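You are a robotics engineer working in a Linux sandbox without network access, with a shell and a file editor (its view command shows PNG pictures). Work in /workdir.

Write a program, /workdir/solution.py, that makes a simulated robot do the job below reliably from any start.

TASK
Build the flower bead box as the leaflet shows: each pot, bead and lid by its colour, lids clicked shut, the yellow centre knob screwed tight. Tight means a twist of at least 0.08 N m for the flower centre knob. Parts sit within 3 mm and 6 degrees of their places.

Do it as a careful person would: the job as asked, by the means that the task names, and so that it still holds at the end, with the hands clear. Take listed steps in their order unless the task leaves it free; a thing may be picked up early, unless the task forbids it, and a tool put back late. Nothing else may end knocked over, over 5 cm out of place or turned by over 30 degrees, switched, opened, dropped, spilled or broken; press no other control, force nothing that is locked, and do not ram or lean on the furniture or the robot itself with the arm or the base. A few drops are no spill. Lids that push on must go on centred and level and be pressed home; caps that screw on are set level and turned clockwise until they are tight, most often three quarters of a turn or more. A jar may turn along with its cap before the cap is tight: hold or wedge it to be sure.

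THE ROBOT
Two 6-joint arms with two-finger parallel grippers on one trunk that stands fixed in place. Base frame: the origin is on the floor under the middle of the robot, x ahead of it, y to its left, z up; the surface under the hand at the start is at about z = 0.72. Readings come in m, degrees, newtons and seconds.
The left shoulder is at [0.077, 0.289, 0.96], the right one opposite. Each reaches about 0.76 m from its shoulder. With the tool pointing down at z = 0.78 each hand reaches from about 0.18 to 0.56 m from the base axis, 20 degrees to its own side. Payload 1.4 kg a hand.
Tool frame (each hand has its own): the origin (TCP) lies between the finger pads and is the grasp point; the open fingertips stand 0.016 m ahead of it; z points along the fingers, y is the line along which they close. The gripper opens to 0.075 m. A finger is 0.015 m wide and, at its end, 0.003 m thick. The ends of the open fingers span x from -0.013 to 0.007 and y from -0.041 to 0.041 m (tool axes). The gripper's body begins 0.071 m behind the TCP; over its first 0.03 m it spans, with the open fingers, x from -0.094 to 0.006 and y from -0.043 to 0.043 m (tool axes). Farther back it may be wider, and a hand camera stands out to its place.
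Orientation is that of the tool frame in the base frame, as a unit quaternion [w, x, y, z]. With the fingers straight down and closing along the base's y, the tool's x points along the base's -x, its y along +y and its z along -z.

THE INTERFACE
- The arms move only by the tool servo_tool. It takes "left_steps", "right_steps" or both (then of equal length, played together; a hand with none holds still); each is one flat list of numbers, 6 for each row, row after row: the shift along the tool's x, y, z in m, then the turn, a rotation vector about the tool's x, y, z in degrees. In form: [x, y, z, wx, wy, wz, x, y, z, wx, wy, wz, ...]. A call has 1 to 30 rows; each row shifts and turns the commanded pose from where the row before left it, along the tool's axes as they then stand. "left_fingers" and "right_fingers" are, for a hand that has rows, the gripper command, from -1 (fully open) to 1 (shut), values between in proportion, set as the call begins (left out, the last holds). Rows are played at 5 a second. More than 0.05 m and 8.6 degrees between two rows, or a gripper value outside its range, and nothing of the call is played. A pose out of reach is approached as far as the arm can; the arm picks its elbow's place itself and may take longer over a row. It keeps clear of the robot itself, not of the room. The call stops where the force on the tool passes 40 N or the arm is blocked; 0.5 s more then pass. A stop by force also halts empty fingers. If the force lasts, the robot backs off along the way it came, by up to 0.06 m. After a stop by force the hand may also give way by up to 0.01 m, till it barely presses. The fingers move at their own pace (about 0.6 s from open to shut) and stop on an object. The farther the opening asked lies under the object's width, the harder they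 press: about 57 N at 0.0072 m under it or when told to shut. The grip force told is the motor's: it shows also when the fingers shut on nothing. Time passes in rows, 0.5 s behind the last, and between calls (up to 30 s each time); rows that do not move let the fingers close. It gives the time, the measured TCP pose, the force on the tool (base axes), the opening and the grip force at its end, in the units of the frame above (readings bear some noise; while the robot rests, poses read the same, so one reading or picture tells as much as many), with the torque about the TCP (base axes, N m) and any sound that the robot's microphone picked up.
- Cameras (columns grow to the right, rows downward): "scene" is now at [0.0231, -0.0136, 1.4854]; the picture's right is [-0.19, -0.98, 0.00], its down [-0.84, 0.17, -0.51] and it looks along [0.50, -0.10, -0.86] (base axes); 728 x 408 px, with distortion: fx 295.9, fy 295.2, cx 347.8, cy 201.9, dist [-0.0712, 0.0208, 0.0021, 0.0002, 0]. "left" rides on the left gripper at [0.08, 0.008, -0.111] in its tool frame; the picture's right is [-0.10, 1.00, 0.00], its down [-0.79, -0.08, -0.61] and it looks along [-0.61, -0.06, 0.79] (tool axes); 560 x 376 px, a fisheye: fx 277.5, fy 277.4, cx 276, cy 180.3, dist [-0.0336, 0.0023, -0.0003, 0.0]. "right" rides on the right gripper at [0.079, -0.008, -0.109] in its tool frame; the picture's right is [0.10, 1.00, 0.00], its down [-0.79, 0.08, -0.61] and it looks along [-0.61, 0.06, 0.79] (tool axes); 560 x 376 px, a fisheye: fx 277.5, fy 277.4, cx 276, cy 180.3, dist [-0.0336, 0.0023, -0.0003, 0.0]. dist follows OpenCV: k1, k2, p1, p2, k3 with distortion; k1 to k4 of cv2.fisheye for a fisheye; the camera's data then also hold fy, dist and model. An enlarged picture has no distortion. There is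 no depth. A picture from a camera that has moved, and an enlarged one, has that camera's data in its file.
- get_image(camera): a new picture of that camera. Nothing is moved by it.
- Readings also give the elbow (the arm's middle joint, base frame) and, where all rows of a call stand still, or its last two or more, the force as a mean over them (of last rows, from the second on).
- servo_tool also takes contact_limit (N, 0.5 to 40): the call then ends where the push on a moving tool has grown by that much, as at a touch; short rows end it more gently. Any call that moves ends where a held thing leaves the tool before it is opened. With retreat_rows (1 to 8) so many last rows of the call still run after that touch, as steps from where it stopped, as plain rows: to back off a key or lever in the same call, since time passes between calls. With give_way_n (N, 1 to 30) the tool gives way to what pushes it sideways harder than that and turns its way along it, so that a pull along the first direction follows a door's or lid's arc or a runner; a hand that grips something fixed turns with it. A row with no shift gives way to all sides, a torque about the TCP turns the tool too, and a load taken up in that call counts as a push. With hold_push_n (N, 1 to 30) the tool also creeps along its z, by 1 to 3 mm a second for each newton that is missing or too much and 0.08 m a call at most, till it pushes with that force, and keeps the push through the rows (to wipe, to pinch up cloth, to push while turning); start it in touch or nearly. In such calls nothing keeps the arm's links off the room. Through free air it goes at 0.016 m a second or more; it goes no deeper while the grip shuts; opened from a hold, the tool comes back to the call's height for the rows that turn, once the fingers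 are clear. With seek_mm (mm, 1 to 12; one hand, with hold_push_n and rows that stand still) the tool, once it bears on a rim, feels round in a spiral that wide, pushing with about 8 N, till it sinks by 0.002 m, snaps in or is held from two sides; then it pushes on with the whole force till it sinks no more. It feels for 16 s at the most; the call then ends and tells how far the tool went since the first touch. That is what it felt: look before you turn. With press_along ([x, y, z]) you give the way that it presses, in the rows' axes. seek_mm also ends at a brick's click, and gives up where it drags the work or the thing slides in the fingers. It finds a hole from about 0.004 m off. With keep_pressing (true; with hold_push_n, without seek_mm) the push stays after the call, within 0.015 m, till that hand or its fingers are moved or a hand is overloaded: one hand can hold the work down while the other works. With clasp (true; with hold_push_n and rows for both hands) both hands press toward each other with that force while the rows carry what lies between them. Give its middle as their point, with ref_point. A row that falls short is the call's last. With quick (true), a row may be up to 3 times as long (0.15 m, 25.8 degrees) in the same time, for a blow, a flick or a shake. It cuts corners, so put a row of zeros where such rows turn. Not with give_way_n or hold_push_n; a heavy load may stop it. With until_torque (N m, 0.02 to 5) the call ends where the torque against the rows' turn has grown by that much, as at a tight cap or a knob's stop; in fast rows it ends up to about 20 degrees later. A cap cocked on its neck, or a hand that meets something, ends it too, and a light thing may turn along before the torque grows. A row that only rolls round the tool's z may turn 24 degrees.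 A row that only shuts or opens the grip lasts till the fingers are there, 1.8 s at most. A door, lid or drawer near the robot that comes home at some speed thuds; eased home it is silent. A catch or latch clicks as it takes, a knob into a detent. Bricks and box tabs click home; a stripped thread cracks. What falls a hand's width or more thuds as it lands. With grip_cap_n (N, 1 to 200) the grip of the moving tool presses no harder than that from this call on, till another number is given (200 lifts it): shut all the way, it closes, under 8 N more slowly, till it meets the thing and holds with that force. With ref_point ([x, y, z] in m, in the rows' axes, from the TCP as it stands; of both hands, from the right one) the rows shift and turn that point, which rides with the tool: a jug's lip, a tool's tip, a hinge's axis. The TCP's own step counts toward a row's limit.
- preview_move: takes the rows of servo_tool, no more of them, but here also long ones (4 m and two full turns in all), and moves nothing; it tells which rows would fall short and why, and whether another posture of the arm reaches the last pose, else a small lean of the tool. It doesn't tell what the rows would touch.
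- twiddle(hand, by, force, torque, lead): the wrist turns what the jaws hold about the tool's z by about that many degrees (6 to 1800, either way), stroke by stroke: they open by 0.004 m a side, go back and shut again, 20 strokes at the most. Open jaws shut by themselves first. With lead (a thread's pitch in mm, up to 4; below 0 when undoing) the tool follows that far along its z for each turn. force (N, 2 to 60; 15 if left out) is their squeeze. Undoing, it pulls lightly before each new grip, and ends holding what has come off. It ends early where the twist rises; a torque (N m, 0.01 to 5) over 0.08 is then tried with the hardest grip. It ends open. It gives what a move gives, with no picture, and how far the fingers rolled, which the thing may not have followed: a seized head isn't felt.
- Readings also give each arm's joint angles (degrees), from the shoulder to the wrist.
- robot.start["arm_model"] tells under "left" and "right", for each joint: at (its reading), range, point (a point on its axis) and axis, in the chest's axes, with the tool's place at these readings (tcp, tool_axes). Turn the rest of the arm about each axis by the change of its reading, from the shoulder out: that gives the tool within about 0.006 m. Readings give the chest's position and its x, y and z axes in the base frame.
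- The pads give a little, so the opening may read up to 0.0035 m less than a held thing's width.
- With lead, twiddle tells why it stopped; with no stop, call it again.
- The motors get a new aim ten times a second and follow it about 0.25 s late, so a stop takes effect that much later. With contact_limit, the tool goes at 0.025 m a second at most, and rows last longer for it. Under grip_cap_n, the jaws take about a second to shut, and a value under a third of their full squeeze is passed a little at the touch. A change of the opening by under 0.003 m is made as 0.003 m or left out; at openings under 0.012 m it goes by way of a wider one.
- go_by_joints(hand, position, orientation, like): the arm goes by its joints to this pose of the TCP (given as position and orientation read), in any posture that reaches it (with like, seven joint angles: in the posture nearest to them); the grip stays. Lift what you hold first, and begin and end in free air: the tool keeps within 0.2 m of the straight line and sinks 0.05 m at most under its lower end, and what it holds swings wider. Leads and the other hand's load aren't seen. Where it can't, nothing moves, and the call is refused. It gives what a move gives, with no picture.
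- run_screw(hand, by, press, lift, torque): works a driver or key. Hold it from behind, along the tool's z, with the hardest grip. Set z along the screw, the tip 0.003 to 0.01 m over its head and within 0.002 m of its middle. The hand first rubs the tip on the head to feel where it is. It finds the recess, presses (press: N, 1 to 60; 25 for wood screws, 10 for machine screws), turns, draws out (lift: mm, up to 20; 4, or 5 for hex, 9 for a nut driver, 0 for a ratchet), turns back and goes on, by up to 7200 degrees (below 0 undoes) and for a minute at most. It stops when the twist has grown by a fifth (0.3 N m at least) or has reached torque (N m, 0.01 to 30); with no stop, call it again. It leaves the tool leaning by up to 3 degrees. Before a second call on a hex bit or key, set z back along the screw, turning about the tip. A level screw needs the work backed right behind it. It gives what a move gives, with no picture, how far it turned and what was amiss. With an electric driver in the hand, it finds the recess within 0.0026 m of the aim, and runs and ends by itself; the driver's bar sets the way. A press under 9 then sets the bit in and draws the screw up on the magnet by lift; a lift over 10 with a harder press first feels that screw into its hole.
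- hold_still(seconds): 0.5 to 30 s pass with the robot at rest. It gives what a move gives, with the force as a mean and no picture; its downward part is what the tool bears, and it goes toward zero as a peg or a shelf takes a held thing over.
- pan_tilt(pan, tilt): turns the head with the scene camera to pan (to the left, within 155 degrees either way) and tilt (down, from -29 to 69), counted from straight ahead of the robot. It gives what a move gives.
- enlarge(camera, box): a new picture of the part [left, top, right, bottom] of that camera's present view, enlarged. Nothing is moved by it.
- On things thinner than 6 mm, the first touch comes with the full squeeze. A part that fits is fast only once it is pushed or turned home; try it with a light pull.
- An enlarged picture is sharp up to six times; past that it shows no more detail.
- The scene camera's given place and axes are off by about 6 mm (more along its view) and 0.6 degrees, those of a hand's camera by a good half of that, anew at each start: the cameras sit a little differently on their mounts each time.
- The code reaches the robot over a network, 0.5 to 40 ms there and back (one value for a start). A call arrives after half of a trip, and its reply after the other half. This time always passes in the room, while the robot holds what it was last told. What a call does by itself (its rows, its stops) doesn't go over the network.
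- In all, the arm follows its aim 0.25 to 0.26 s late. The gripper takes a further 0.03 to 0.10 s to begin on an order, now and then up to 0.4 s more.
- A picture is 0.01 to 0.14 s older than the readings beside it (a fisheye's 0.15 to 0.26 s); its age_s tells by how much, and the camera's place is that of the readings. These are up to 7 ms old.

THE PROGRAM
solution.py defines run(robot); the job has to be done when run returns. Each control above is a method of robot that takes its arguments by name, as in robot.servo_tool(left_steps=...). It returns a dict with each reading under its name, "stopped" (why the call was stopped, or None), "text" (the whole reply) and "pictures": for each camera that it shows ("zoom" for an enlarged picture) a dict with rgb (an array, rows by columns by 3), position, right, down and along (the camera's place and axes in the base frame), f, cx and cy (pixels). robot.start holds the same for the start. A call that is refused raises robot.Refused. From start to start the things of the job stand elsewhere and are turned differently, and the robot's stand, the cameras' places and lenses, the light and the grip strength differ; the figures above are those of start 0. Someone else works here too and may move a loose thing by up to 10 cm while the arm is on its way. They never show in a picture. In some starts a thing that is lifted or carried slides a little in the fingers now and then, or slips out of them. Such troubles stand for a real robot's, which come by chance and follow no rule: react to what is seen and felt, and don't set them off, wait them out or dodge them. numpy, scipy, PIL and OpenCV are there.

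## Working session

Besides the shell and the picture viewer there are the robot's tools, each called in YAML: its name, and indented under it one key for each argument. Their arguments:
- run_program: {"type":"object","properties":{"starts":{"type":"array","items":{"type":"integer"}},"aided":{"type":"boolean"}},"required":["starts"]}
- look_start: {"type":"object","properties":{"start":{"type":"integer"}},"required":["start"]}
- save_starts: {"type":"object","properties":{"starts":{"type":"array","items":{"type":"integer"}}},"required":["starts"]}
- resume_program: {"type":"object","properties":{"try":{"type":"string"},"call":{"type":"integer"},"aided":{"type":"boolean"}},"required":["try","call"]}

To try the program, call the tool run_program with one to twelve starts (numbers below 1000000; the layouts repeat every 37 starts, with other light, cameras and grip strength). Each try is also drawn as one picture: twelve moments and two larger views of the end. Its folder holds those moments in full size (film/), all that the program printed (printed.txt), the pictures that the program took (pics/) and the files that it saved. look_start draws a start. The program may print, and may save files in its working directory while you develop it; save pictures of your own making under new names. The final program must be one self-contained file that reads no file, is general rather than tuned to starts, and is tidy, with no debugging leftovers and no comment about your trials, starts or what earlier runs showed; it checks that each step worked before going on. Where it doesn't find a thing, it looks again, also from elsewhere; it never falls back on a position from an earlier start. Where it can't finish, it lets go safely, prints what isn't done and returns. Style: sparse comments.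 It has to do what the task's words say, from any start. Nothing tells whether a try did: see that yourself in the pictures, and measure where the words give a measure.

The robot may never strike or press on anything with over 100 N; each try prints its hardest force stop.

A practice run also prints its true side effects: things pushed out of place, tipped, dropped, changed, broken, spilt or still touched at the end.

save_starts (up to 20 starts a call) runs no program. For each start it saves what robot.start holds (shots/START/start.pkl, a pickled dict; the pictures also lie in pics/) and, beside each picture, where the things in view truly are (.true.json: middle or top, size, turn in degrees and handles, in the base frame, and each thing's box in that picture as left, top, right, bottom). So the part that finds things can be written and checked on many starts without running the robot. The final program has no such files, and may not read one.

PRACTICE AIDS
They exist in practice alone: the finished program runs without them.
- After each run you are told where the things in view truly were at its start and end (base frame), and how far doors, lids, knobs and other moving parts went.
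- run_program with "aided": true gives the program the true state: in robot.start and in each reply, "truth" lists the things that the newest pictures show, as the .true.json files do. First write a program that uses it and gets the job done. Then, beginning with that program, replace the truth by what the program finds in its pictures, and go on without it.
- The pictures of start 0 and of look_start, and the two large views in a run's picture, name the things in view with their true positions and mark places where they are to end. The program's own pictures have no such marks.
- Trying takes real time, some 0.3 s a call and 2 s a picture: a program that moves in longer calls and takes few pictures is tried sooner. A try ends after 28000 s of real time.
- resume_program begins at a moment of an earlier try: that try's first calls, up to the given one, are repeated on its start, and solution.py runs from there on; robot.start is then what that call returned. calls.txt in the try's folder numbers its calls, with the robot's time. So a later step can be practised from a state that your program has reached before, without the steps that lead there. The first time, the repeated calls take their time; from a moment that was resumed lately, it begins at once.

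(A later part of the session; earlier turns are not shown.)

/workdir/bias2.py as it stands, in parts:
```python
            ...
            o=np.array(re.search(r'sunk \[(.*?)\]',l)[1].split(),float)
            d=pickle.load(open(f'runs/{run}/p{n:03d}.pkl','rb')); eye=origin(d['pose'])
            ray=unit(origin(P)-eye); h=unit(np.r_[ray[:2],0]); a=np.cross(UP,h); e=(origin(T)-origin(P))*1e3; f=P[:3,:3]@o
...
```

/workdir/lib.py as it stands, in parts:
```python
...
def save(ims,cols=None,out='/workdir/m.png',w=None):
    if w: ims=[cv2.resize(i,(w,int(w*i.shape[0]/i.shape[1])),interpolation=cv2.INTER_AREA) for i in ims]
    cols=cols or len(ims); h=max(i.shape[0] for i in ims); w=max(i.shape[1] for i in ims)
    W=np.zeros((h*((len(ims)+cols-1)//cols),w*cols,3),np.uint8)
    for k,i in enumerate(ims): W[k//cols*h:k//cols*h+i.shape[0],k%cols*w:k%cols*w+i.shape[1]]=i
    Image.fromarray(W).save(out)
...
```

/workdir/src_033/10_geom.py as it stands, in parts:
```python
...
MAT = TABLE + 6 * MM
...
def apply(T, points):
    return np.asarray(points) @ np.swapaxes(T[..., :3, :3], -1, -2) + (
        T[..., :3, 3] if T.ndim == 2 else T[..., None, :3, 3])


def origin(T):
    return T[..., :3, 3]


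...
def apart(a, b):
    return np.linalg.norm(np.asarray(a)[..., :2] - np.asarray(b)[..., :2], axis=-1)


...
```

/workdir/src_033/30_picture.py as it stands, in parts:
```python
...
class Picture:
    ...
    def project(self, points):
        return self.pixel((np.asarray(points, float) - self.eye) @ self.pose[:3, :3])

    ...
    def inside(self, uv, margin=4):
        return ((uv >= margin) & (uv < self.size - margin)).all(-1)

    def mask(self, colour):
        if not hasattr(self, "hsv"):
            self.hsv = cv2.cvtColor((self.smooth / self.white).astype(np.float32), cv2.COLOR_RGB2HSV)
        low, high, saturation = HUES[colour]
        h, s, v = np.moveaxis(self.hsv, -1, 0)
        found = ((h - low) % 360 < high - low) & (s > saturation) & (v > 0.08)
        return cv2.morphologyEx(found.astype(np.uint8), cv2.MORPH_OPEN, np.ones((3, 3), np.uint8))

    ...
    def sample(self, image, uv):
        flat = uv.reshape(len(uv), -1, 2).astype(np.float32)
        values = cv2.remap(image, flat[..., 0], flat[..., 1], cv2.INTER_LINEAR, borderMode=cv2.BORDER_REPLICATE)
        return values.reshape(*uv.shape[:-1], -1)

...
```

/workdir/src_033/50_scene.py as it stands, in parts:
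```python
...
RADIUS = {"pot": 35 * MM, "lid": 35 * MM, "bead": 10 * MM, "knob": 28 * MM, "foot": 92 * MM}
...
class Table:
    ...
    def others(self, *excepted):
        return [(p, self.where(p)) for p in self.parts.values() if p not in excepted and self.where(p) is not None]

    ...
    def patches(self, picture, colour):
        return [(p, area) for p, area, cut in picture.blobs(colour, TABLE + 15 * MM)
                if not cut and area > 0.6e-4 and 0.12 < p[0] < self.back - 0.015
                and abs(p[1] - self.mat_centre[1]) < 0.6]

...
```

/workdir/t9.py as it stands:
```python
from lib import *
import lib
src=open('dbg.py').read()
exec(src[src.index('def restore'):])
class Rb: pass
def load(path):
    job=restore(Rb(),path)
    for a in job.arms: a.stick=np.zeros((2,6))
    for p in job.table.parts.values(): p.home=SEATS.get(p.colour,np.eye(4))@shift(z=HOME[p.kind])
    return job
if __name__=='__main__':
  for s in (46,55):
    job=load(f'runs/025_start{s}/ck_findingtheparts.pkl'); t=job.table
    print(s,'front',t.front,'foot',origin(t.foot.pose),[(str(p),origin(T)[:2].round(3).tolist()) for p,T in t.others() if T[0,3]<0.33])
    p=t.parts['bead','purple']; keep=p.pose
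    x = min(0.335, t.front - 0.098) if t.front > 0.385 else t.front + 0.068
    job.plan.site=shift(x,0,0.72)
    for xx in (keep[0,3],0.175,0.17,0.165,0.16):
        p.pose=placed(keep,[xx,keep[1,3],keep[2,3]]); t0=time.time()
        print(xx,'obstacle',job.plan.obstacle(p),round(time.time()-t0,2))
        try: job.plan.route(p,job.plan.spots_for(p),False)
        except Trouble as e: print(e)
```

```bash
cd /workdir; cat t22.out; python3 stats.py 033 | grep -E "'looks'|'n'\)|'time'|press"; for s in 58 24; do grep -B6 -E "TROUBLE.*not where" runs/033_start$s/log.txt | grep -v -E "settle|nudge" | cut -c1-160; done
```

```text
199 [(('direct', 'bead'), 43), (('direct', 'knob'), 11), (('direct', 'lid'), 63), (('direct', 'lying'), 13), (('direct', 'pot'), 43), (('two legs', 'knob'), 6), (('two legs', 'lid'), 5), (('two legs', 'pot'), 7)]
399 [(('direct', 'bead'), 82), (('direct', 'knob'), 20), (('direct', 'lid'), 126), (('direct', 'lying'), 28), (('direct', 'pot'), 92), (('two legs', 'knob'), 8), (('two legs', 'lid'), 8), (('two legs', 'lying'), 4), (('two legs', 'pot'), 11)]
599 [(('direct', 'bead'), 121), (('direct', 'knob'), 32), (('direct', 'lid'), 179), (('direct', 'lying'), 36), (('direct', 'pot'), 143), (('two legs', 'knob'), 10), (('two legs', 'lid'), 15), (('two legs', 'lying'), 4), (('two legs', 'pot'), 26)]
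799 [(('direct', 'bead'), 165), (('direct', 'knob'), 41), (('direct', 'lid'), 224), (('direct', 'lying'), 57), (('direct', 'pot'), 200), (('two legs', 'knob'), 10), (('two legs', 'lid'), 16), (('two legs', 'lying'), 5), (('two legs', 'pot'), 37)]
999 [(('direct', 'bead'), 216), (('direct', 'knob'), 53), (('direct', 'lid'), 266), (('direct', 'lying'), 74), (('direct', 'pot'), 243), (('two legs', 'knob'), 12), (('two legs', 'lid'), 21), (('two legs', 'lying'), 7), (('two legs', 'pot'), 46)]
1199 [(('direct', 'bead'), 252), (('direct', 'knob'), 62), (('direct', 'lid'), 316), (('direct', 'lying'), 91), (('direct', 'pot'), 289), (('two legs', 'knob'), 19), (('two legs', 'lid'), 27), (('two legs', 'lying'), 7), (('two legs', 'pot'), 60)]
1399 [(('direct', 'bead'), 288), (('direct', 'knob'), 75), (('direct', 'lid'), 361), (('direct', 'lying'), 116), (('direct', 'pot'), 348), (('two legs', 'knob'), 22), (('two legs', 'lid'), 29), (('two legs', 'lying'), 7), (('two legs', 'pot'), 72)]
1599 [(('direct', 'bead'), 327), (('direct', 'knob'), 86), (('direct', 'lid'), 403), (('direct', 'lying'), 131), (('direct', 'pot'), 399), (('two legs', 'knob'), 23), (('two legs', 'lid'), 34), (('two legs', 'lying'), 8), (('two legs', 'pot'), 95)]
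1799 [(('direct', 'bead'), 359), (('direct', 'knob'), 91), (('direct', 'lid'), 459), (('direct', 'lying'), 155), (('direct', 'pot'), 455), (('two legs', 'knob'), 23), (('two legs', 'lid'), 39), (('two legs', 'lying'), 9), (('two legs', 'pot'), 106)]
1999 [(('direct', 'bead'), 396), (('direct', 'knob'), 102), (('direct', 'lid'), 512), (('direct', 'lying'), 168), (('direct', 'pot'), 503), (('two legs', 'knob'), 24), (('two legs', 'lid'), 47), (('two legs', 'lying'), 10), (('two legs', 'pot'), 116)]
2199 [(('direct', 'bead'), 444), (('direct', 'knob'), 115), (('direct', 'lid'), 559), (('direct', 'lying'), 184), (('direct', 'pot'), 541), (('two legs', 'knob'), 26), (('two legs', 'lid'), 54), (('two legs', 'lying'), 12), (('two legs', 'pot'), 133)]
2399 [(('direct', 'bead'), 482), (('direct', 'knob'), 122), (('direct', 'lid'), 622), (('direct', 'lying'), 202), (('direct', 'pot'), 583), (('two legs', 'knob'), 28), (('two legs', 'lid'), 56), (('two legs', 'lying'), 12), (('two legs', 'pot'), 143)]
2599 [(('direct', 'bead'), 524), (('direct', 'knob'), 129), (('direct', 'lid'), 674), (('direct', 'lying'), 215), (('direct', 'pot'), 639), (('two legs', 'knob'), 31), (('two legs', 'lid'), 62), (('two legs', 'lying'), 13), (('two legs', 'pot'), 155)]
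2799 [(('direct', 'bead'), 565), (('direct', 'knob'), 135), (('direct', 'lid'), 735), (('direct', 'lying'), 230), (('direct', 'pot'), 680), (('two legs', 'knob'), 35), (('two legs', 'lid'), 66), (('two legs', 'lying'), 14), (('two legs', 'pot'), 166)]
2999 [(('direct', 'bead'), 609), (('direct', 'knob'), 148), (('direct', 'lid'), 789), (('direct', 'lying'), 242), (('direct', 'pot'), 726), (('two legs', 'knob'), 37), (('two legs', 'lid'), 71), (('two legs', 'lying'), 14), (('two legs', 'pot'), 185)]
[(('direct', 'bead'), 609), (('direct', 'knob'), 148), (('direct', 'lid'), 789), (('direct', 'lying'), 242), (('direct', 'pot'), 726), (('two legs', 'knob'), 37), (('two legs', 'lid'), 71), (('two legs', 'lying'), 14), (('two legs', 'pot'), 185)]
('bead', 'looks') 60 mean 1.57 sd 0.64 min 1 max 3
('bead', 'n') 60 mean 1.03 sd 0.18 min 1 max 2
('bead', 'time') 60 mean 54.52 sd 17.01 min 41.0 max 150.0
('knob', 'looks') 12 mean 2.0 sd 1.08 min 1 max 4
('knob', 'n') 12 mean 1.0 sd 0.0 min 1 max 1
('knob', 'time') 12 mean 387.0 sd 43.36 min 339.0 max 498.0
('lid', 'looks') 63 mean 2.06 sd 1.67 min 1 max 8
('lid', 'n') 63 mean 1.3 sd 0.75 min 1 max 5
('lid', 'press') 61 mean 21.75 sd 2.56 min 16.0 max 34.0
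('lid', 'time') 63 mean 61.78 sd 24.14 min 40.0 max 164.0
('pot', 'looks') 60 mean 1.67 sd 0.65 min 1 max 3
('pot', 'n') 60 mean 1.07 sd 0.25 min 1 max 2
('pot', 'time') 60 mean 49.53 sd 9.24 min 40.0 max 84.0
614 FITTED blue bead 0.844 [-0.42  0.06  0.  ] [ 1.1 -0.1  0. ]
614 CHECKPOINT thebluebead call 447
614 STEP the teal bead real 1327 cpu 67
614 route teal bead 2.07 left grip 75.0 0.0 [ 0.2523 -0.0301  0.743 ] -130.483 True
625     drift [0.33 0.53 0.28]
625   see teal bead p125 q 0.446 [484.8  74.6 740. ] yaw 8.8 tilt 87.5
625 TROUBLE the teal bead is not where it was
--
637   see yellow knob p129 q 0.822 [ 436.6 -501.5  725.8] yaw 28.6 tilt 0.2
637   see teal lid p130 q 0.981 [ 543.8 -234.8  726. ] yaw -8.6 tilt 0.0
637 STEP the teal bead real 1363 cpu 72
637 route teal bead 9.736 right grip 255.0 12.0 [ 0.2543 -0.0311  0.7422] 170.01 True
645     drift [ 0.06 -1.76  0.13]
645   see teal bead p132 q 0.44 [ 533.1 -309.2  745.9] yaw -34.8 tilt 95.8
645 TROUBLE the teal bead is not where it was
313 FITTED purple pot 0.969 [ 0.1  -0.25 -0.42] [-0.6 -0.6 -0.1]
313 CHECKPOINT thepurplepot call 222
313 STEP the blue pot real 745 cpu 50
313 route blue pot 1.929 left grip 180.0 0.0 [0.3704 0.0634 0.736 ] 143.443 True
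316     drift [ 0.07  0.02 -0.42]
316   see blue pot p80 q 0.233 [482.9 199.1 739.9] yaw -129.0 tilt 11.0
316 TROUBLE the blue pot is not where it was
```

```bash
cd /workdir && for s in 24 30 66; do echo == $s; t=$(grep -E "TROUBLE.*not go in" runs/033_start$s/log.txt | cut -d' ' -f1); awk -v t=$t '$1>t-130 && $1<t+130' runs/033_start$s/log.txt | grep -E "route|sunk|miss|TROUBLE|FITTED|in hand|press|seated" | cut -c1-150; done
```

```text
== 24
884   in hand moved along -0.061 across 1.077 [-1.2  0.8 -0.2] trust 1.0 gap 13.7
892   in hand moved along 0.276 across 1.403 [-0.1 -0.3  0.9] trust 1.0 gap 13.7
892   see seated blue pot p169 q 0.95 [371.3  63.4 737.6] yaw 144.2 tilt 0.9
900   in hand moved along -0.54 across 0.49 [-0.  -0.  -0.2] trust 1.3 gap 13.7
900   miss [ 0.8428 -1.2028 -0.5558] [ 0.3  0.2 -0.3]
902   in hand moved along -1.111 across 0.427 [ 0.  -0.  -0.4] trust 1.6 gap 13.7
902   miss [-0.2696 -0.1434 -0.3591] [0.6 0.5 0.2]
907   in hand moved along 0.643 across 0.149 [0.  0.2 0.5] trust 1.9 gap 13.7
907   sunk [-0.8999  0.264   3.6626] by arm [-0.3472  0.2634  3.4276]
908   press 10 [-1.7, -2.9, 6.9] [-0.2661  1.2466  2.1547]
910   press 13 [-1.5, -0.7, 10.8] [-0.4069  1.6886  1.4021]
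911   press 16 [0.1, -0.4, 15.6] [0.0127 2.1262 0.332 ]
912   press 19 [-0.5, -1.3, 17.2] [ 0.1238  2.3748 -0.1745]
913   press 22 [-0.6, -1.8, 20.2] [-0.9339  2.9182 -1.3576]
918 FITTED blue lid 0.922 [ 0.18 -0.93  0.33] [-0.8 -1.2  0.8]
918 route teal lid 2.223 right grip 112.5 0.0 [ 0.3727 -0.0065  0.7561] -143.13 True
932   in hand moved along -0.765 across 1.074 [-0.2  0.5  0.1] trust 1.0 gap 13.7
940   in hand moved along -1.581 across 1.825 [-0.  -0.1  0.1] trust 1.0 gap 13.7
940   see seated teal pot p177 q 0.974 [371.5  -7.1 737.1] yaw -142.6 tilt 0.5
951   in hand moved along 0.865 across 0.188 [-0.1 -0.5  0.5] trust 1.3 gap 13.7
951   miss [ 0.2666 -0.984  -0.2268] [-0.2  0.1 -0.2]
953   in hand moved along 0.612 across 0.224 [-0.  -0.4  0.5] trust 1.6 gap 13.7
953   miss [-0.1791 -0.2905 -0.0602] [ 0.1  0.2 -0.1]
961   in hand moved along 0.575 across 0.168 [-0.3 -1.2  0.9] trust 1.9 gap 13.7
961   sunk [-1.789   0.2934  6.5735] by arm [1.5459 0.6149 7.1466]
966   in hand moved along -0.054 across 0.388 [-0.1 -0.2  0.5] trust 2.9 gap 13.7
966   see seated teal pot p181 q 0.975 [372.3  -8.8 737.3] yaw -142.4 tilt 0.3
974   in hand moved along 0.665 across 0.209 [-0.1 -0.3  0.5] trust 3.2 gap 13.5
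974   miss [ 0.5716  0.1469 -1.1644] [ 0.4 -0.3  0. ]
982   in hand moved along 0.563 across 0.236 [-0.1 -0.8  1. ] trust 3.5 gap 13.5
982   sunk [-2.3838 -0.6309  7.1959] by arm [1.2425 2.8576 7.5343]
987   in hand moved along -0.251 across 0.411 [ 0.  -0.3  0.8] trust 4.5 gap 13.5
987   see seated teal pot p184 q 0.944 [372.3  -8.4 737.9] yaw -143.5 tilt 0.7
990   in hand moved along 0.627 across 0.301 [-0.3 -0.9  0.9] trust 4.8 gap 13.5
990   miss [ 0.0882  0.5976 -0.0627] [ 0.1 -0.3 -0.1]
998   in hand moved along 0.958 across 0.503 [-0.4 -1.3  1.2] trust 5.1 gap 13.7
998   sunk [-1.8969  0.9233  7.6645] by arm [1.1573 0.3174 7.1634]
1001 TROUBLE the teal lid does not go in
1034 route teal lid 2.102 right grip 112.5 0.0 [ 0.3727 -0.0066  0.7552] -143.635 True
1053   in hand moved along -0.834 across 2.033 [-0.1 -0.1 -0.1] trust 1.0 gap 13.7
1063   in hand moved along -2.066 across 2.244 [0.  0.1 0.1] trust 1.0 gap 13.7
1063   see seated teal pot p196 q 0.934 [371.8  -7.5 737.2] yaw -142.1 tilt 0.4
1070   in hand moved along 0.451 across 0.143 [-0.1 -0.2  0.3] trust 1.3 gap 13.7
1070   miss [ 0.3472  0.131  -0.212 ] [ 0.   0.3 -0. ]
1077   in hand moved along 1.469 across 0.43 [-0.2 -0.6  0.5] trust 1.6 gap 13.7
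1077   sunk [ 0.2768 -0.2498  3.2401] by arm [-0.4604 -0.1928  2.8255]
1079   press 10 [-1.0, -0.8, 8.1] [0.8638 1.0309 1.8553]
1080   press 13 [0.9, 0.3, 13.1] [0.9424 1.9553 1.1258]
1081   press 16 [-0.4, 0.0, 13.8] [1.2349 1.8314 0.7014]
1082   press 19 [-1.0, 0.2, 17.5] [1.4991 1.878  0.3288]
1084   press 22 [-1.4, 0.2, 21.0] [ 1.5233  1.6054 -0.9984]
1088 FITTED teal lid 0.88 [-0.31  0.91  0.06] [1.2 1.2 0.6]
1088 route orange lid 2.363 right grip 22.5 0.0 [ 0.4389 -0.0283  0.7549] -71.102 True
1104   in hand moved along -0.261 across 0.456 [-0.  -0.1  0. ] trust 1.7 gap 13.7
1109   in hand moved along -1.198 across 0.778 [ 0.2  0.4 -0. ] trust 2.7 gap 13.7
1109   see seated orange pot p203 q 0.85 [438.9 -27.1 737.1] yaw -70.4 tilt 0.5
1121   in hand moved along -0.051 across 0.322 [ 0.3 -0.1  0.6] trust 3.0 gap 13.7
1121   miss [ 0.3199 -0.2829  0.3355] [-0.3 -0.4  0.1]
1127   in hand moved along 0.325 across 0.215 [ 0.4 -0.3  0.6] trust 3.3 gap 13.7
1127   sunk [ 0.6716 -0.0855  3.4361] by arm [-0.4254  0.3129  3.4684]
1129   press 10 [4.0, 2.4, 8.0] [ 3.1556 -1.0268  0.0025]
1130   press 13 [-3.4, -1.5, 10.2] [ 3.368  -1.6132 -0.7855]
== 30
854   in hand moved along 0.038 across 1.003 [ 0.6 -1.1 -0.5] trust 1.0 gap 13.6
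854   see seated blue pot p157 q 0.873 [351.7  58.4 731.3] yaw 73.5 tilt 0.2
860   in hand moved along -0.595 across 0.17 [-0.1  0.6  1.7] trust 1.3 gap 13.6
860   miss [0.6902 0.2796 1.4003] [ 0.4 -1.  -0.5]
868   in hand moved along 0.489 across 0.346 [-1.1  0.7  0.2] trust 1.6 gap 13.6
868   sunk [ 0.127  -0.0146  1.9309] by arm [-0.8782  0.417   2.3218]
869   press 10 [-0.6, -1.4, 6.6] [-1.0491  0.5113  0.0983]
870   press 13 [-1.4, -0.4, 10.8] [-1.6613  0.3063 -1.1279]
871   press 16 [-0.9, -0.9, 14.5] [-2.1293  0.3298 -2.2685]
872   press 19 [-1.3, -1.6, 18.5] [-2.4019  1.0144 -3.2469]
877 FITTED blue lid 0.932 [ 1.4  -0.59 -0.78] [ 0.2 -1.3  2. ]
877 route teal lid 8.7 right grip 337.5 35.0 [0.2863 0.0355 0.75  ] 145.823 True
897   in hand moved along 0.468 across 1.077 [ 0.3 -0.4 -1.3] trust 1.0 gap 13.6
908   in hand moved along 0.273 across 1.192 [-0.   1.   0.3] trust 1.0 gap 13.6
908   see seated teal pot p164 q 0.894 [285.9  36.3 730.7] yaw 146.1 tilt 0.3
915   in hand moved along -0.333 across 0.077 [-0.1  0.   0.1] trust 1.3 gap 13.4
915   miss [ 1.3328 -1.3508 -0.4756] [-0.3 -0.8 -0.4]
916   in hand moved along -1.031 across 0.072 [-0.4  0.1  1.3] trust 1.6 gap 13.4
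916   miss [-0.2643  0.2998  0.1798] [ 0.2 -0.5 -0.4]
927   in hand moved along -0.485 across 0.46 [-0.2 -0.2  0.6] trust 1.9 gap 13.4
927   sunk [-0.6498 -0.0203  5.0323] by arm [-0.9477 -0.0038  4.5461]
932   in hand moved along 0.715 across 0.221 [ 0.3 -0.1 -0.9] trust 2.9 gap 13.4
932   see seated teal pot p168 q 0.868 [286.2  36.3 730.5] yaw 145.9 tilt 0.4
935   in hand moved along -0.615 across 0.368 [-0.5 -0.2 -0.9] trust 3.2 gap 13.4
935   miss [ 0.3199 -0.3923  1.327 ] [ 0.3 -0.5  0.3]
945   in hand moved along -0.015 across 0.335 [ 0.5 -0.   0.8] trust 3.5 gap 13.4
945   sunk [-0.561  -0.3286  4.9244] by arm [-0.3636  0.2562  4.8108]
950   in hand moved along 0.108 across 0.347 [-0.1 -0.2 -1.3] trust 4.5 gap 13.4
950   see seated teal pot p171 q 0.905 [286.2  36.4 730.7] yaw 145.3 tilt 0.4
955   in hand moved along -0.535 across 0.405 [-0.2  0.  -0.7] trust 4.8 gap 13.4
955   miss [ 0.8544 -0.4514  0.5686] [ 0.1 -0.5  0.1]
959   in hand moved along -0.112 across 0.164 [-0.3 -0.  -1.2] trust 5.1 gap 13.4
959   miss [-0.8973  0.2926  0.0387] [ 0.1 -0.   0.2]
966   in hand moved along -0.386 across 0.167 [-0.4  0.  -1.2] trust 5.4 gap 13.4
966   miss [ 0.3064 -0.3329  0.0188] [-0.2 -0.3  0.1]
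976   in hand moved along -0.686 across 0.195 [-0.  -0.7 -1.4] trust 5.7 gap 13.4
976   sunk [ 0.2719 -0.5395  4.6057] by arm [ 0.6493 -0.2427  3.5779]
979 TROUBLE the teal lid does not go in
1012 route teal lid 2.179 right grip 292.5 0.0 [0.2875 0.0335 0.7492] 145.862 True
1029   in hand moved along -0.385 across 0.38 [ 0.4  0.3 20.2] trust 1.7 gap 13.9
1038   in hand moved along 0.254 across 1.382 [-0.4 -0.2  0.8] trust 1.0 gap 13.9
1038   see seated teal pot p185 q 0.816 [285.6  34.2 733.2] yaw 145.2 tilt 0.6
1042   in hand moved along 0.049 across 0.314 [-0.1  0.   0.1] trust 1.3 gap 13.9
1042   miss [ 0.1832 -0.1271  0.4469] [-0.  -0.3 -0.4]
1051   in hand moved along 0.696 across 0.461 [0.3 0.2 1.1] trust 1.6 gap 13.9
1051   sunk [ 0.775  -0.0947  2.4367] by arm [ 0.449  -0.1889  2.2418]
1052   press 10 [-0.1, -0.7, 9.1] [ 0.3461 -0.2732  0.5901]
1053   press 13 [1.7, 4.1, 11.3] [ 0.4837 -0.1195  0.0977]
1054   press 16 [2.1, 4.3, 14.2] [ 0.7411  0.3373 -0.4482]
1056   press 19 [0.9, 2.3, 17.0] [ 1.1503  0.6763 -0.8735]
1057   press 22 [0.9, 0.4, 19.1] [ 1.0177  0.597  -1.8823]
1061 FITTED teal lid 0.93 [-0.3   0.93  2.49] [-0.1  0.2 -0.8]
1061 route orange lid 8.985 right grip 22.5 24.0 [ 0.37 -0.45  0.72] 0.0 False
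1078   in hand moved along 0.165 across 0.471 [ 0.   0.9 -1.1] trust 1.7 gap 13.7
1083   in hand moved along 0.116 across 0.686 [ 0.5 -1.3 -0.5] trust 2.7 gap 13.7
1097 route orange lid 2.104 right grip 247.5 0.0 [ 0.2885 -0.0369  0.7508] -141.98 True
== 66
843   in hand moved along -0.236 across 0.342 [ 0.   0.1 -0.3] trust 1.3 gap 13.5
843   miss [-0.0033 -0.7105 -0.6593] [ 0.4  0.1 -0. ]
849   in hand moved along -3.758 across 0.456 [ 0.7 -0.5 -1. ] trust 1.6 gap 13.5
849   sunk [-0.5632 -0.2726  3.7621] by arm [ 0.3941 -0.4282  3.1043]
851   press 10 [1.7, 2.4, 8.5] [1.0343 0.1295 1.8974]
852   press 13 [-0.2, -0.2, 11.3] [1.6567 0.3356 1.1366]
853   press 16 [-0.8, -0.7, 13.9] [2.0498 0.8013 0.5314]
854   press 19 [-0.8, -0.4, 17.3] [2.2623 0.9082 0.0096]
855   press 22 [0.0, 1.5, 20.8] [ 3.134   0.7551 -0.5481]
856   press 25 [-0.3, 1.1, 22.9] [ 3.3876  2.3085 -1.9124]
858   press 28 [-0.3, 0.8, 25.0] [ 3.6665  3.4643 -3.2159]
859   press 31 [0.8, 0.8, 28.0] [ 4.3676  4.4824 -5.739 ]
860   press 34 [1.7, 2.6, 31.1] [ 4.9245  5.5448 -8.1726]
866   in hand moved along -0.968 across 0.121 [-0.5 -2.  -1.9] trust 2.6 gap 13.5
866   see seated blue pot p157 q 0.684 [368.3  16.9 740.3] yaw 144.0 tilt 1.3
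872   in hand moved along -0.236 across 0.122 [-0.5 -1.2  2.8] trust 2.9 gap 13.5
872   miss [-1.9024  1.0326 -1.4481] [ 0.   0.2 -0. ]
874   in hand moved along -1.457 across 0.459 [ 0.  -1.3  0. ] trust 3.2 gap 13.5
874   miss [-0.2883 -0.4416 -0.8816] [-0.3 -0.3 -0.1]
886   in hand moved along -4.103 across 0.646 [ 0.3 -1.7 -2.1] trust 3.5 gap 13.5
886   sunk [-1.1111 -0.6031  4.066 ] by arm [-0.3393  0.7366  4.1433]
888   press 10 [2.4, 2.6, 6.8] [-0.6373 -0.3149  2.6876]
889   press 13 [1.4, 1.9, 11.6] [-0.6616 -0.4535  1.9715]
890   press 16 [1.8, 1.3, 13.9] [-0.2899 -0.4005  1.3919]
891   press 19 [0.4, 2.5, 16.8] [-0.0929  0.0245  0.5806]
892   press 22 [2.0, 1.6, 20.9] [ 0.6591  0.8055 -0.4214]
893   press 25 [-0.4, 0.5, 22.4] [ 1.3333  1.4486 -1.4308]
894   press 28 [0.6, 0.2, 25.0] [ 1.5612  2.8779 -2.4885]
896   press 31 [0.6, 1.4, 28.7] [ 0.8618  3.847  -4.4936]
897   press 34 [1.4, 2.9, 30.8] [ 1.6187  5.2586 -7.5189]
903   in hand moved along -1.151 across 0.388 [ 0.3 -3.1 -3.3] trust 4.5 gap 13.5
903   see seated blue pot p161 q 0.795 [366.5  16.1 740.1] yaw 146.0 tilt 1.2
909   in hand moved along -2.115 across 0.511 [-0.1 -0.5  1.3] trust 4.8 gap 13.5
909   miss [-0.0616 -0.0277 -0.3057] [ 0.5  0.2 -0.4]
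918   in hand moved along -0.9 across 0.543 [-0.2  0.2  4.7] trust 5.1 gap 13.5
918   sunk [-0.3186 -0.4528  4.8103] by arm [0.0426 0.3631 4.0409]
923   in hand moved along -1.088 across 0.508 [ 0.  -0.4 -3.3] trust 6.1 gap 13.5
923   see seated blue pot p164 q 0.741 [368.1  16.1 739.7] yaw 143.2 tilt 0.9
928   in hand moved along -0.579 across 0.189 [-0.  -0.3  2.6] trust 6.4 gap 13.5
928   miss [-0.6796  0.2418 -1.0164] [ 0.  -0.7  0. ]
938   in hand moved along -4.353 across 0.619 [-0.1 -0.3 -2.8] trust 6.7 gap 13.5
938   sunk [-1.7862 -0.9238  4.977 ] by arm [0.5687 1.5705 4.8521]
943   in hand moved along 1.079 across 0.859 [-0.1  0.4  4.2] trust 7.7 gap 13.5
943   see seated blue pot p167 q 0.779 [366.8  17.8 739.2] yaw 143.7 tilt 0.5
950   in hand moved along 1.076 across 0.239 [ 0.1 -0.1 -3.9] trust 8.0 gap 13.5
950   miss [ 1.4324 -1.0274  1.8535] [ 0.4 -0.3 -0. ]
956   in hand moved along -1.752 across 0.518 [ 0.2 -0.5 -1. ] trust 8.3 gap 13.5
956   miss [-0.8604  0.4079 -0.142 ] [ 0.3 -0.3  0.1]
959   in hand moved along -4.058 across 0.272 [ 0.  -0.6 -0.3] trust 8.6 gap 13.5
959   miss [-0.0188  0.1612  0.4531] [ 0.2 -0.5  0. ]
968   in hand moved along -0.728 across 0.776 [-0.  -0.5  1.4] trust 8.9 gap 13.5
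968   sunk [ 0.897  -0.8565  4.9003] by arm [-0.0269  0.9861  3.895 ]
971 TROUBLE the blue lid does not go in
1002 route blue lid 2.102 right grip 337.5 0.0 [0.369  0.0143 0.7552] 144.016 True
1019   in hand moved along -0.123 across 0.375 [ 0.7  0.2 -0.3] trust 1.7 gap 13.8
1026   in hand moved along 0.32 across 1.526 [-0.6 -0.  -0.5] trust 1.0 gap 13.8
1026   see seated blue pot p181 q 0.953 [368.2  17.6 739.8] yaw 143.7 tilt 1.1
1030   in hand moved along 0.059 across 0.233 [-0.1 -0.3  0.4] trust 1.3 gap 13.8
1030   miss [ 0.3865 -0.305  -0.41  ] [-0.2 -0.3 -0.6]
1036   in hand moved along -1.335 across 0.154 [ 0.5  0.6 -0.9] trust 1.6 gap 13.8
1036   sunk [-1.4321 -0.0262  2.3732] by arm [ 0.1944 -0.1241  2.4579]
1038   press 10 [-0.5, -0.8, 8.2] [ 0.8402  0.6429 -0.7958]
1039   press 13 [-1.0, -0.7, 10.8] [ 1.4578  0.8535 -1.4355]
1040   press 16 [0.4, -0.1, 14.4] [ 1.6889  1.1072 -2.1011]
1041   press 19 [-2.3, -2.5, 16.8] [ 1.928   1.1735 -2.685 ]
1042   press 22 [-2.4, -3.5, 20.1] [ 2.4789  0.9441 -4.106 ]
1047 FITTED blue lid 0.96 [ 1.33 -0.45 -2.78] [ 0.2 -0.2  0.9]
1047 route teal lid 2.107 right grip 247.5 0.0 [ 0.3677 -0.0521  0.7569] -143.97 True
1061   in hand moved along 0.112 across 0.328 [ 0.1  0.7 -0.2] trust 1.7 gap 13.5
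1065   in hand moved along 0.031 across 0.487 [ 0.  -0.1  0. ] trust 2.7 gap 13.5
1065   see seated teal pot p188 q 0.892 [366.4 -51.5 737.5] yaw -144.8 tilt 0.8
1070   in hand moved along 0.261 across 0.236 [ 0.4 -0.3 -0.7] trust 3.0 gap 13.5
1070   miss [ 0.6242 -1.4093  0.1072] [-0.9 -0.6 -0. ]
1074   in hand moved along 0.18 across 0.469 [ 0.1 -0.4 -0.8] trust 3.3 gap 13.5
1074   miss [-0.4241 -0.1982 -0.1316] [-0.3 -0.3  0.2]
1082   in hand moved along 0.734 across 0.088 [-0.2 -0.2 -0.8] trust 3.6 gap 13.5
1082   sunk [0.6282 0.1345 2.5496] by arm [-0.1823 -0.2773  2.7417]
1083   press 10 [0.7, 0.3, 7.2] [ 1.2989 -1.1104  0.5966]
1084   press 13 [-1.6, -1.6, 11.4] [ 1.6309 -1.7526  0.1006]
1086   press 16 [0.2, -0.1, 13.8] [ 1.6391 -2.2194 -0.3685]
1087   press 19 [-1.4, -0.7, 16.8] [ 1.8955 -2.1842 -0.8664]
1088   press 22 [-0.2, -0.7, 19.0] [ 2.1885 -3.2663 -1.3963]
1089   press 25 [0.9, 1.0, 21.4] [ 2.3114 -3.3882 -2.8379]
1094 FITTED teal lid 0.919 [-0.2  -2.45 -3.04] [-1.7 -0.   0.1]
1098 FITTED teal lid 0.903 [0.17 0.17 0.67] [ 0.5  0.8 -0.8]
1098 route orange lid 2.103 right grip 22.5 0.0 [ 0.432  -0.0749  0.756 ] -72.181 True
```

```bash
cd /workdir && grep -E "see teal bead|route teal bead|STEP the teal bead" runs/033_start58/log.txt | cut -c1-140; cat > t23.py <<'EOF'
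from t9 import *
lib.log=lambda *a:None; lib.show=lambda *a:None
def pk(run,n):
    d=pickle.load(open(f'runs/{run}/p{n:03d}.pkl','rb')); d['rgb']=cv2.imdecode(d['png'],1); C=Picture(d,d['white']); C.pose=d['pose']; return C,d
if __name__=='__main__':
    run='033_start58'; job=load(f'runs/{run}/ck_thebluebead.pkl'); t=job.table; ims=[]
    for n in list(range(126,132))+list(range(133,139)):
        C,d=pk(run,n); print(n,[(p.round(3).tolist(),round(a*1e4,1)) for p,a in t.patches(C,'teal')])
    for n in (125,129,130,131,132): C,d=pk(run,n); ims+=[C.rgb]
    print([(x['name'],x['centre']) for x in pk(run,132)[1]['truth'] if 'bead' in x['name']] if isinstance(pk(run,132)[1]['truth'],list) else pk(run,132)[1]['truth'])
    C,d=pk(run,130); ims.append(np.dstack([C.mask('teal')*255]*3))
    save(ims,3,w=560)
EOF
python3 t23.py
```

```text
614 STEP the teal bead real 1327 cpu 67
614 route teal bead 2.07 left grip 75.0 0.0 [ 0.2523 -0.0301  0.743 ] -130.483 True
625   see teal bead p125 q 0.446 [484.8  74.6 740. ] yaw 8.8 tilt 87.5
625 STEP the teal bead real 1344 cpu 71
637 STEP the teal bead real 1363 cpu 72
637 route teal bead 9.736 right grip 255.0 12.0 [ 0.2543 -0.0311  0.7422] 170.01 True
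645   see teal bead p132 q 0.44 [ 533.1 -309.2  745.9] yaw -34.8 tilt 95.8
645 STEP the teal bead real 1375 cpu 75
656 STEP the teal bead real 1395 cpu 76
656 route teal bead 2.024 right grip 285.0 0.0 [ 0.2543 -0.0311  0.7422] 80.015 True
664   see teal bead p139 q 0.938 [ 466.7 -193.1  733.2] yaw 0.0 tilt 1.3
669   see teal bead p140 q 0.833 [ 466.6 -192.2  732.8] yaw -0.0 tilt 1.1
126 [([0.464, -0.193, 0.735], np.float64(5.0))]
127 [([0.262, -0.03, 0.735], np.float64(20.9))]
128 []
129 [([0.464, -0.193, 0.735], np.float64(5.0)), ([0.504, -0.317, 0.735], np.float64(0.7)), ([0.548, -0.297, 0.735], np.float64(2.6)), ([0.536, -0.233, 0.735], np.float64(24.2))]
130 [([0.464, -0.193, 0.735], np.float64(4.7)), ([0.536, -0.233, 0.735], np.float64(22.0))]
131 []
133 [([0.465, -0.193, 0.735], np.float64(5.1))]
134 [([0.262, -0.03, 0.735], np.float64(20.9))]
135 []
136 [([0.463, -0.193, 0.735], np.float64(5.2)), ([0.553, -0.293, 0.735], np.float64(0.7)), ([0.536, -0.233, 0.735], np.float64(23.4))]
137 [([0.465, -0.193, 0.735], np.float64(4.5)), ([0.536, -0.233, 0.735], np.float64(21.7))]
138 []
[('round bead', [0.364, 0.002, 0.743]), ('round bead', [0.424, -0.233, 0.734]), ('round bead', [0.468, -0.194, 0.734]), ('round bead', [0.258, 0.038, 0.743]), ('round bead', [0.324, 0.058, 0.743])]
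```

View /workdir/m.png

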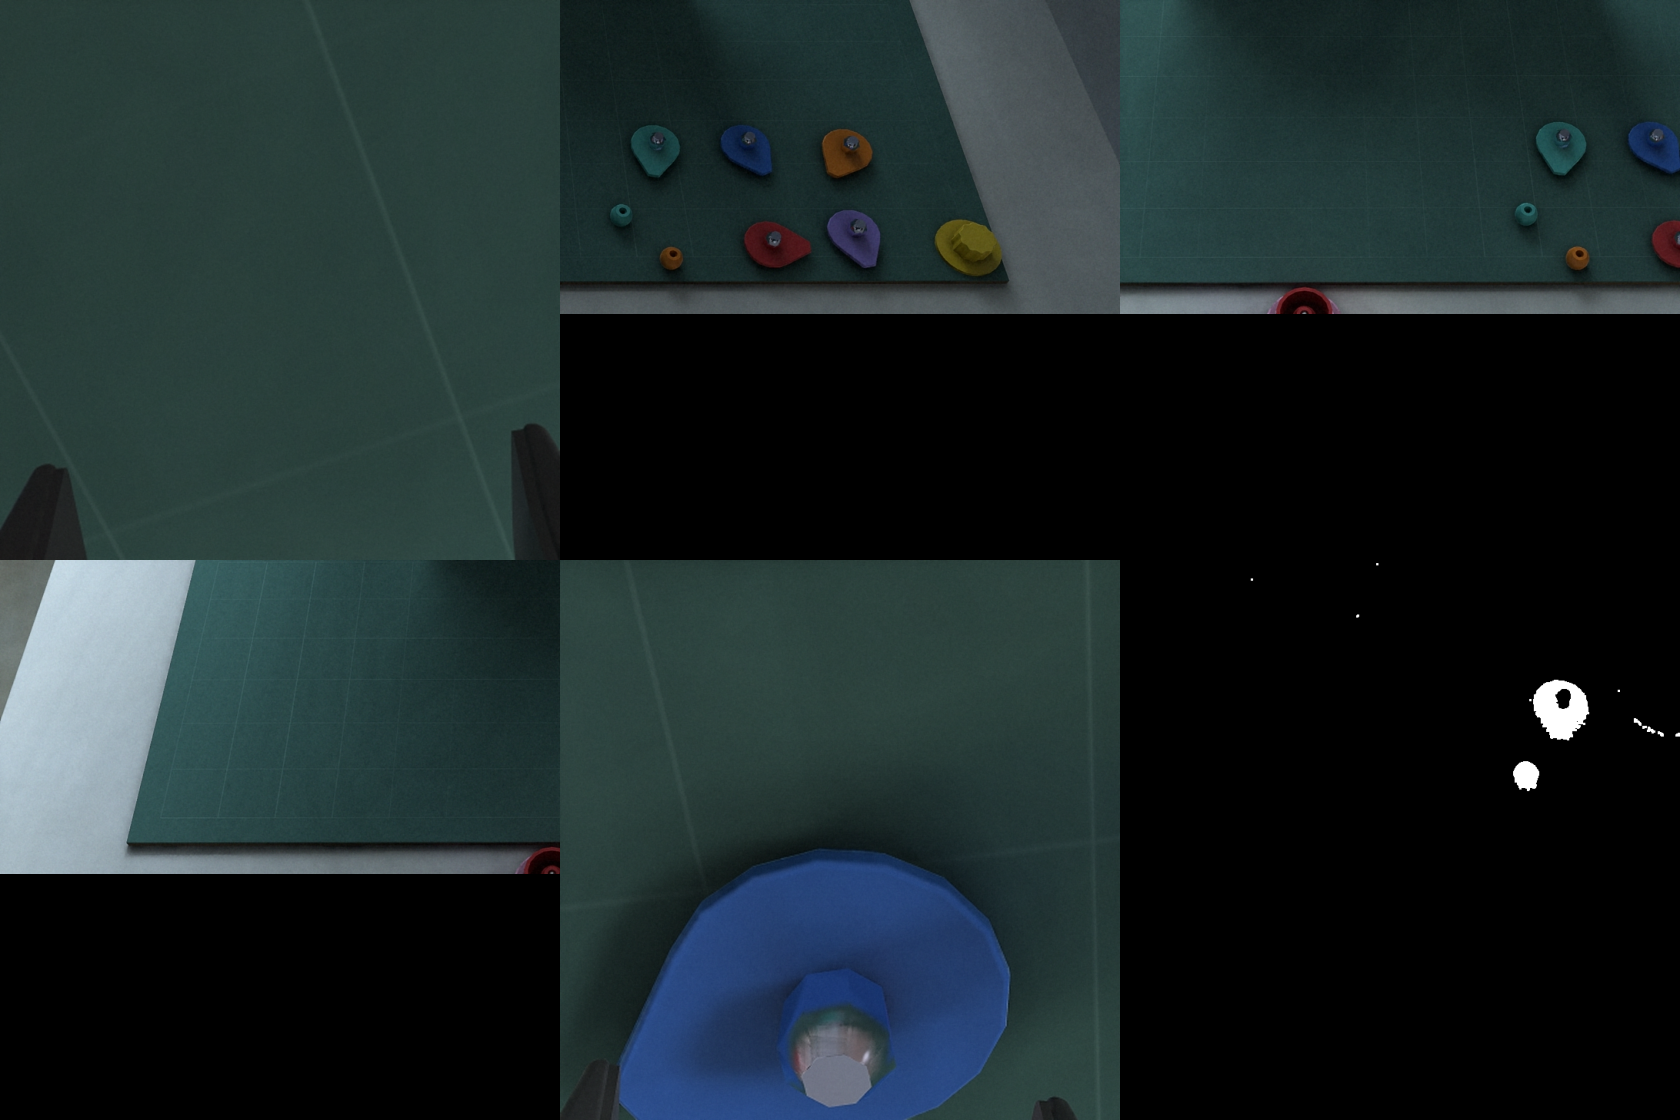

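```bash
cd /workdir && cat > t24.py <<'EOF'
from t23 import *
import json
rows=[]; D=[]
for run in sorted(glob.glob('runs/0[23]*/ck_findingtheparts.pkl')):
    run=run.split('/')[1]
    try: job=load(f'runs/{run}/ck_findingtheparts.pkl')
    except Exception: continue
    t=job.table; mats=[]; parts={}; fals=[]
    for n in range(1,7):
        C,d=pk(run,n)
        if 'hand' in d: continue
        C.mask('teal')
        if n>3:
            g=np.stack(np.meshgrid(np.arange(t.front+0.01,t.back-0.05,0.004),t.mat_centre[1]+np.arange(-0.42,0.42,0.004),MAT),-1).reshape(-1,3)
            for p,T in t.others(): g=g[apart(g,origin(T))>RADIUS[p.kind]+0.03]
            uv=C.project(g); uv=uv[C.inside(uv)]; mats.append(C.sample(C.hsv,uv))
        for k in('pot','lid','bead'):
            p=t.parts[k,'teal']
            if p.pose is not None:
                uv=C.project(apply(p.pose,p.shape.skin))
                if C.inside(uv).all(): parts[k]=C.sample(C.hsv,uv)
    M=np.vstack(mats)
    rows.append((np.median(M[:,1]),run,np.percentile(M[:,1],[50,99]).round(2),np.percentile(M[:,0],[1,50,99]).round(),np.percentile(M[:,2],[1,50,99]).round(2),{k:(np.percentile(v[:,1],[10,50]).round(2).tolist(),np.median(v[:,0]).round().item(),round(float(np.median(v[:,2])),2)) for k,v in parts.items()}))
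rows.sort(key=lambda r:r[0]); print(len(rows))
for r in rows[:6]+rows[len(rows)//2:len(rows)//2+3]+rows[-10:]: print(*r[1:])
EOF
python3 t24.py
```

```text
66
033_start22 [0.31 0.33] [164. 169. 173.] [0.38 0.51 0.75] {'bead': ([0.49, 0.51], 176.0, 0.64), 'pot': ([0.55, 0.68], 175.0, 0.37), 'lid': ([0.51, 0.52], 176.0, 0.82)}
023_start6 [0.31 0.34] [164. 172. 178.] [0.34 0.51 0.87] {'bead': ([0.5, 0.52], 177.0, 0.87), 'lid': ([0.51, 0.52], 177.0, 0.81), 'pot': ([0.52, 0.73], 175.0, 0.45)}
021_start6 [0.31 0.34] [165. 173. 179.] [0.34 0.51 0.87] {'bead': ([0.51, 0.52], 178.0, 0.87), 'lid': ([0.51, 0.52], 178.0, 0.82), 'pot': ([0.54, 0.72], 175.0, 0.46)}
030_start128 [0.32 0.34] [166. 172. 180.] [0.34 0.43 0.74] {'bead': ([0.51, 0.53], 179.0, 0.68), 'pot': ([0.53, 0.71], 177.0, 0.38), 'lid': ([0.52, 0.52], 178.0, 0.68)}
030_start113 [0.32 0.34] [161. 166. 173.] [0.33 0.38 0.56] {'bead': ([0.51, 0.53], 174.0, 0.63), 'pot': ([0.55, 0.71], 174.0, 0.34), 'lid': ([0.52, 0.53], 174.0, 0.64)}
028_start85 [0.32 0.34] [166. 172. 176.] [0.38 0.49 0.71] {'bead': ([0.51, 0.53], 177.0, 0.75), 'pot': ([0.51, 0.71], 176.0, 0.3), 'lid': ([0.52, 0.53], 177.0, 0.83)}
030_start124 [0.33 0.37] [167. 171. 174.] [0.23 0.38 0.81] {'bead': ([0.51, 0.54], 176.0, 0.56), 'lid': ([0.53, 0.54], 177.0, 0.62), 'pot': ([0.57, 0.78], 175.0, 0.29)}
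033_start68 [0.33 0.37] [165. 173. 179.] [0.38 0.48 0.65] {'bead': ([0.52, 0.54], 177.0, 0.67), 'pot': ([0.57, 0.69], 176.0, 0.4), 'lid': ([0.53, 0.54], 178.0, 0.75)}
025_start52 [0.33 0.38] [160. 171. 178.] [0.29 0.39 0.57] {'bead': ([0.53, 0.55], 178.0, 0.53), 'lid': ([0.52, 0.55], 177.0, 0.62), 'pot': ([0.55, 0.67], 175.0, 0.37)}
021_start15 [0.34 0.37] [169. 178. 184.] [0.3  0.46 0.89] {'bead': ([0.54, 0.55], 181.0, 0.68), 'lid': ([0.54, 0.55], 182.0, 0.74), 'pot': ([0.56, 0.69], 181.0, 0.45)}
023_start10 [0.35 0.39] [165. 171. 176.] [0.2  0.34 0.68] {'bead': ([0.52, 0.55], 175.0, 0.47), 'lid': ([0.55, 0.56], 176.0, 0.55), 'pot': ([0.54, 0.73], 176.0, 0.29)}
028_start84 [0.35 0.38] [168. 175. 182.] [0.22 0.34 0.7 ] {'bead': ([0.52, 0.55], 177.0, 0.56), 'lid': ([0.54, 0.55], 180.0, 0.63), 'pot': ([0.56, 0.71], 178.0, 0.35)}
025_start50 [0.35 0.39] [164. 175. 181.] [0.19 0.35 0.83] {'bead': ([0.52, 0.54], 179.0, 0.62), 'lid': ([0.55, 0.55], 180.0, 0.68), 'pot': ([0.59, 0.78], 176.0, 0.25)}
023_start8 [0.35 0.39] [171. 181. 186.] [0.19 0.34 0.58] {'bead': ([0.53, 0.56], 181.0, 0.54), 'lid': ([0.56, 0.56], 183.0, 0.56), 'pot': ([0.59, 0.77], 179.0, 0.27)}
030_start130 [0.35 0.39] [169. 175. 179.] [0.31 0.46 0.75] {'bead': ([0.51, 0.55], 179.0, 0.81), 'pot': ([0.61, 0.77], 177.0, 0.3), 'lid': ([0.55, 0.56], 179.0, 0.81)}
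030_start116 [0.35 0.38] [174. 180. 186.] [0.21 0.33 0.75] {'bead': ([0.53, 0.54], 182.0, 0.53), 'pot': ([0.59, 0.77], 179.0, 0.29), 'lid': ([0.56, 0.56], 183.0, 0.56)}
025_start38 [0.36 0.42] [167. 178. 185.] [0.14 0.33 0.87] {'pot': ([0.63, 0.83], 178.0, 0.21), 'lid': ([0.57, 0.57], 182.0, 0.56), 'bead': ([0.51, 0.77], 210.0, 0.09)}
033_start58 [0.38 0.44] [173. 182. 188.] [0.2  0.34 0.64] {'bead': ([0.54, 0.57], 183.0, 0.55), 'pot': ([0.66, 0.82], 181.0, 0.24), 'lid': ([0.56, 0.58], 183.0, 0.59)}
033_start30 [0.39 0.45] [172. 180. 186.] [0.19 0.32 0.76] {'bead': ([0.55, 0.58], 180.0, 0.53), 'lid': ([0.58, 0.59], 182.0, 0.62), 'pot': ([0.63, 0.75], 180.0, 0.36)}
```

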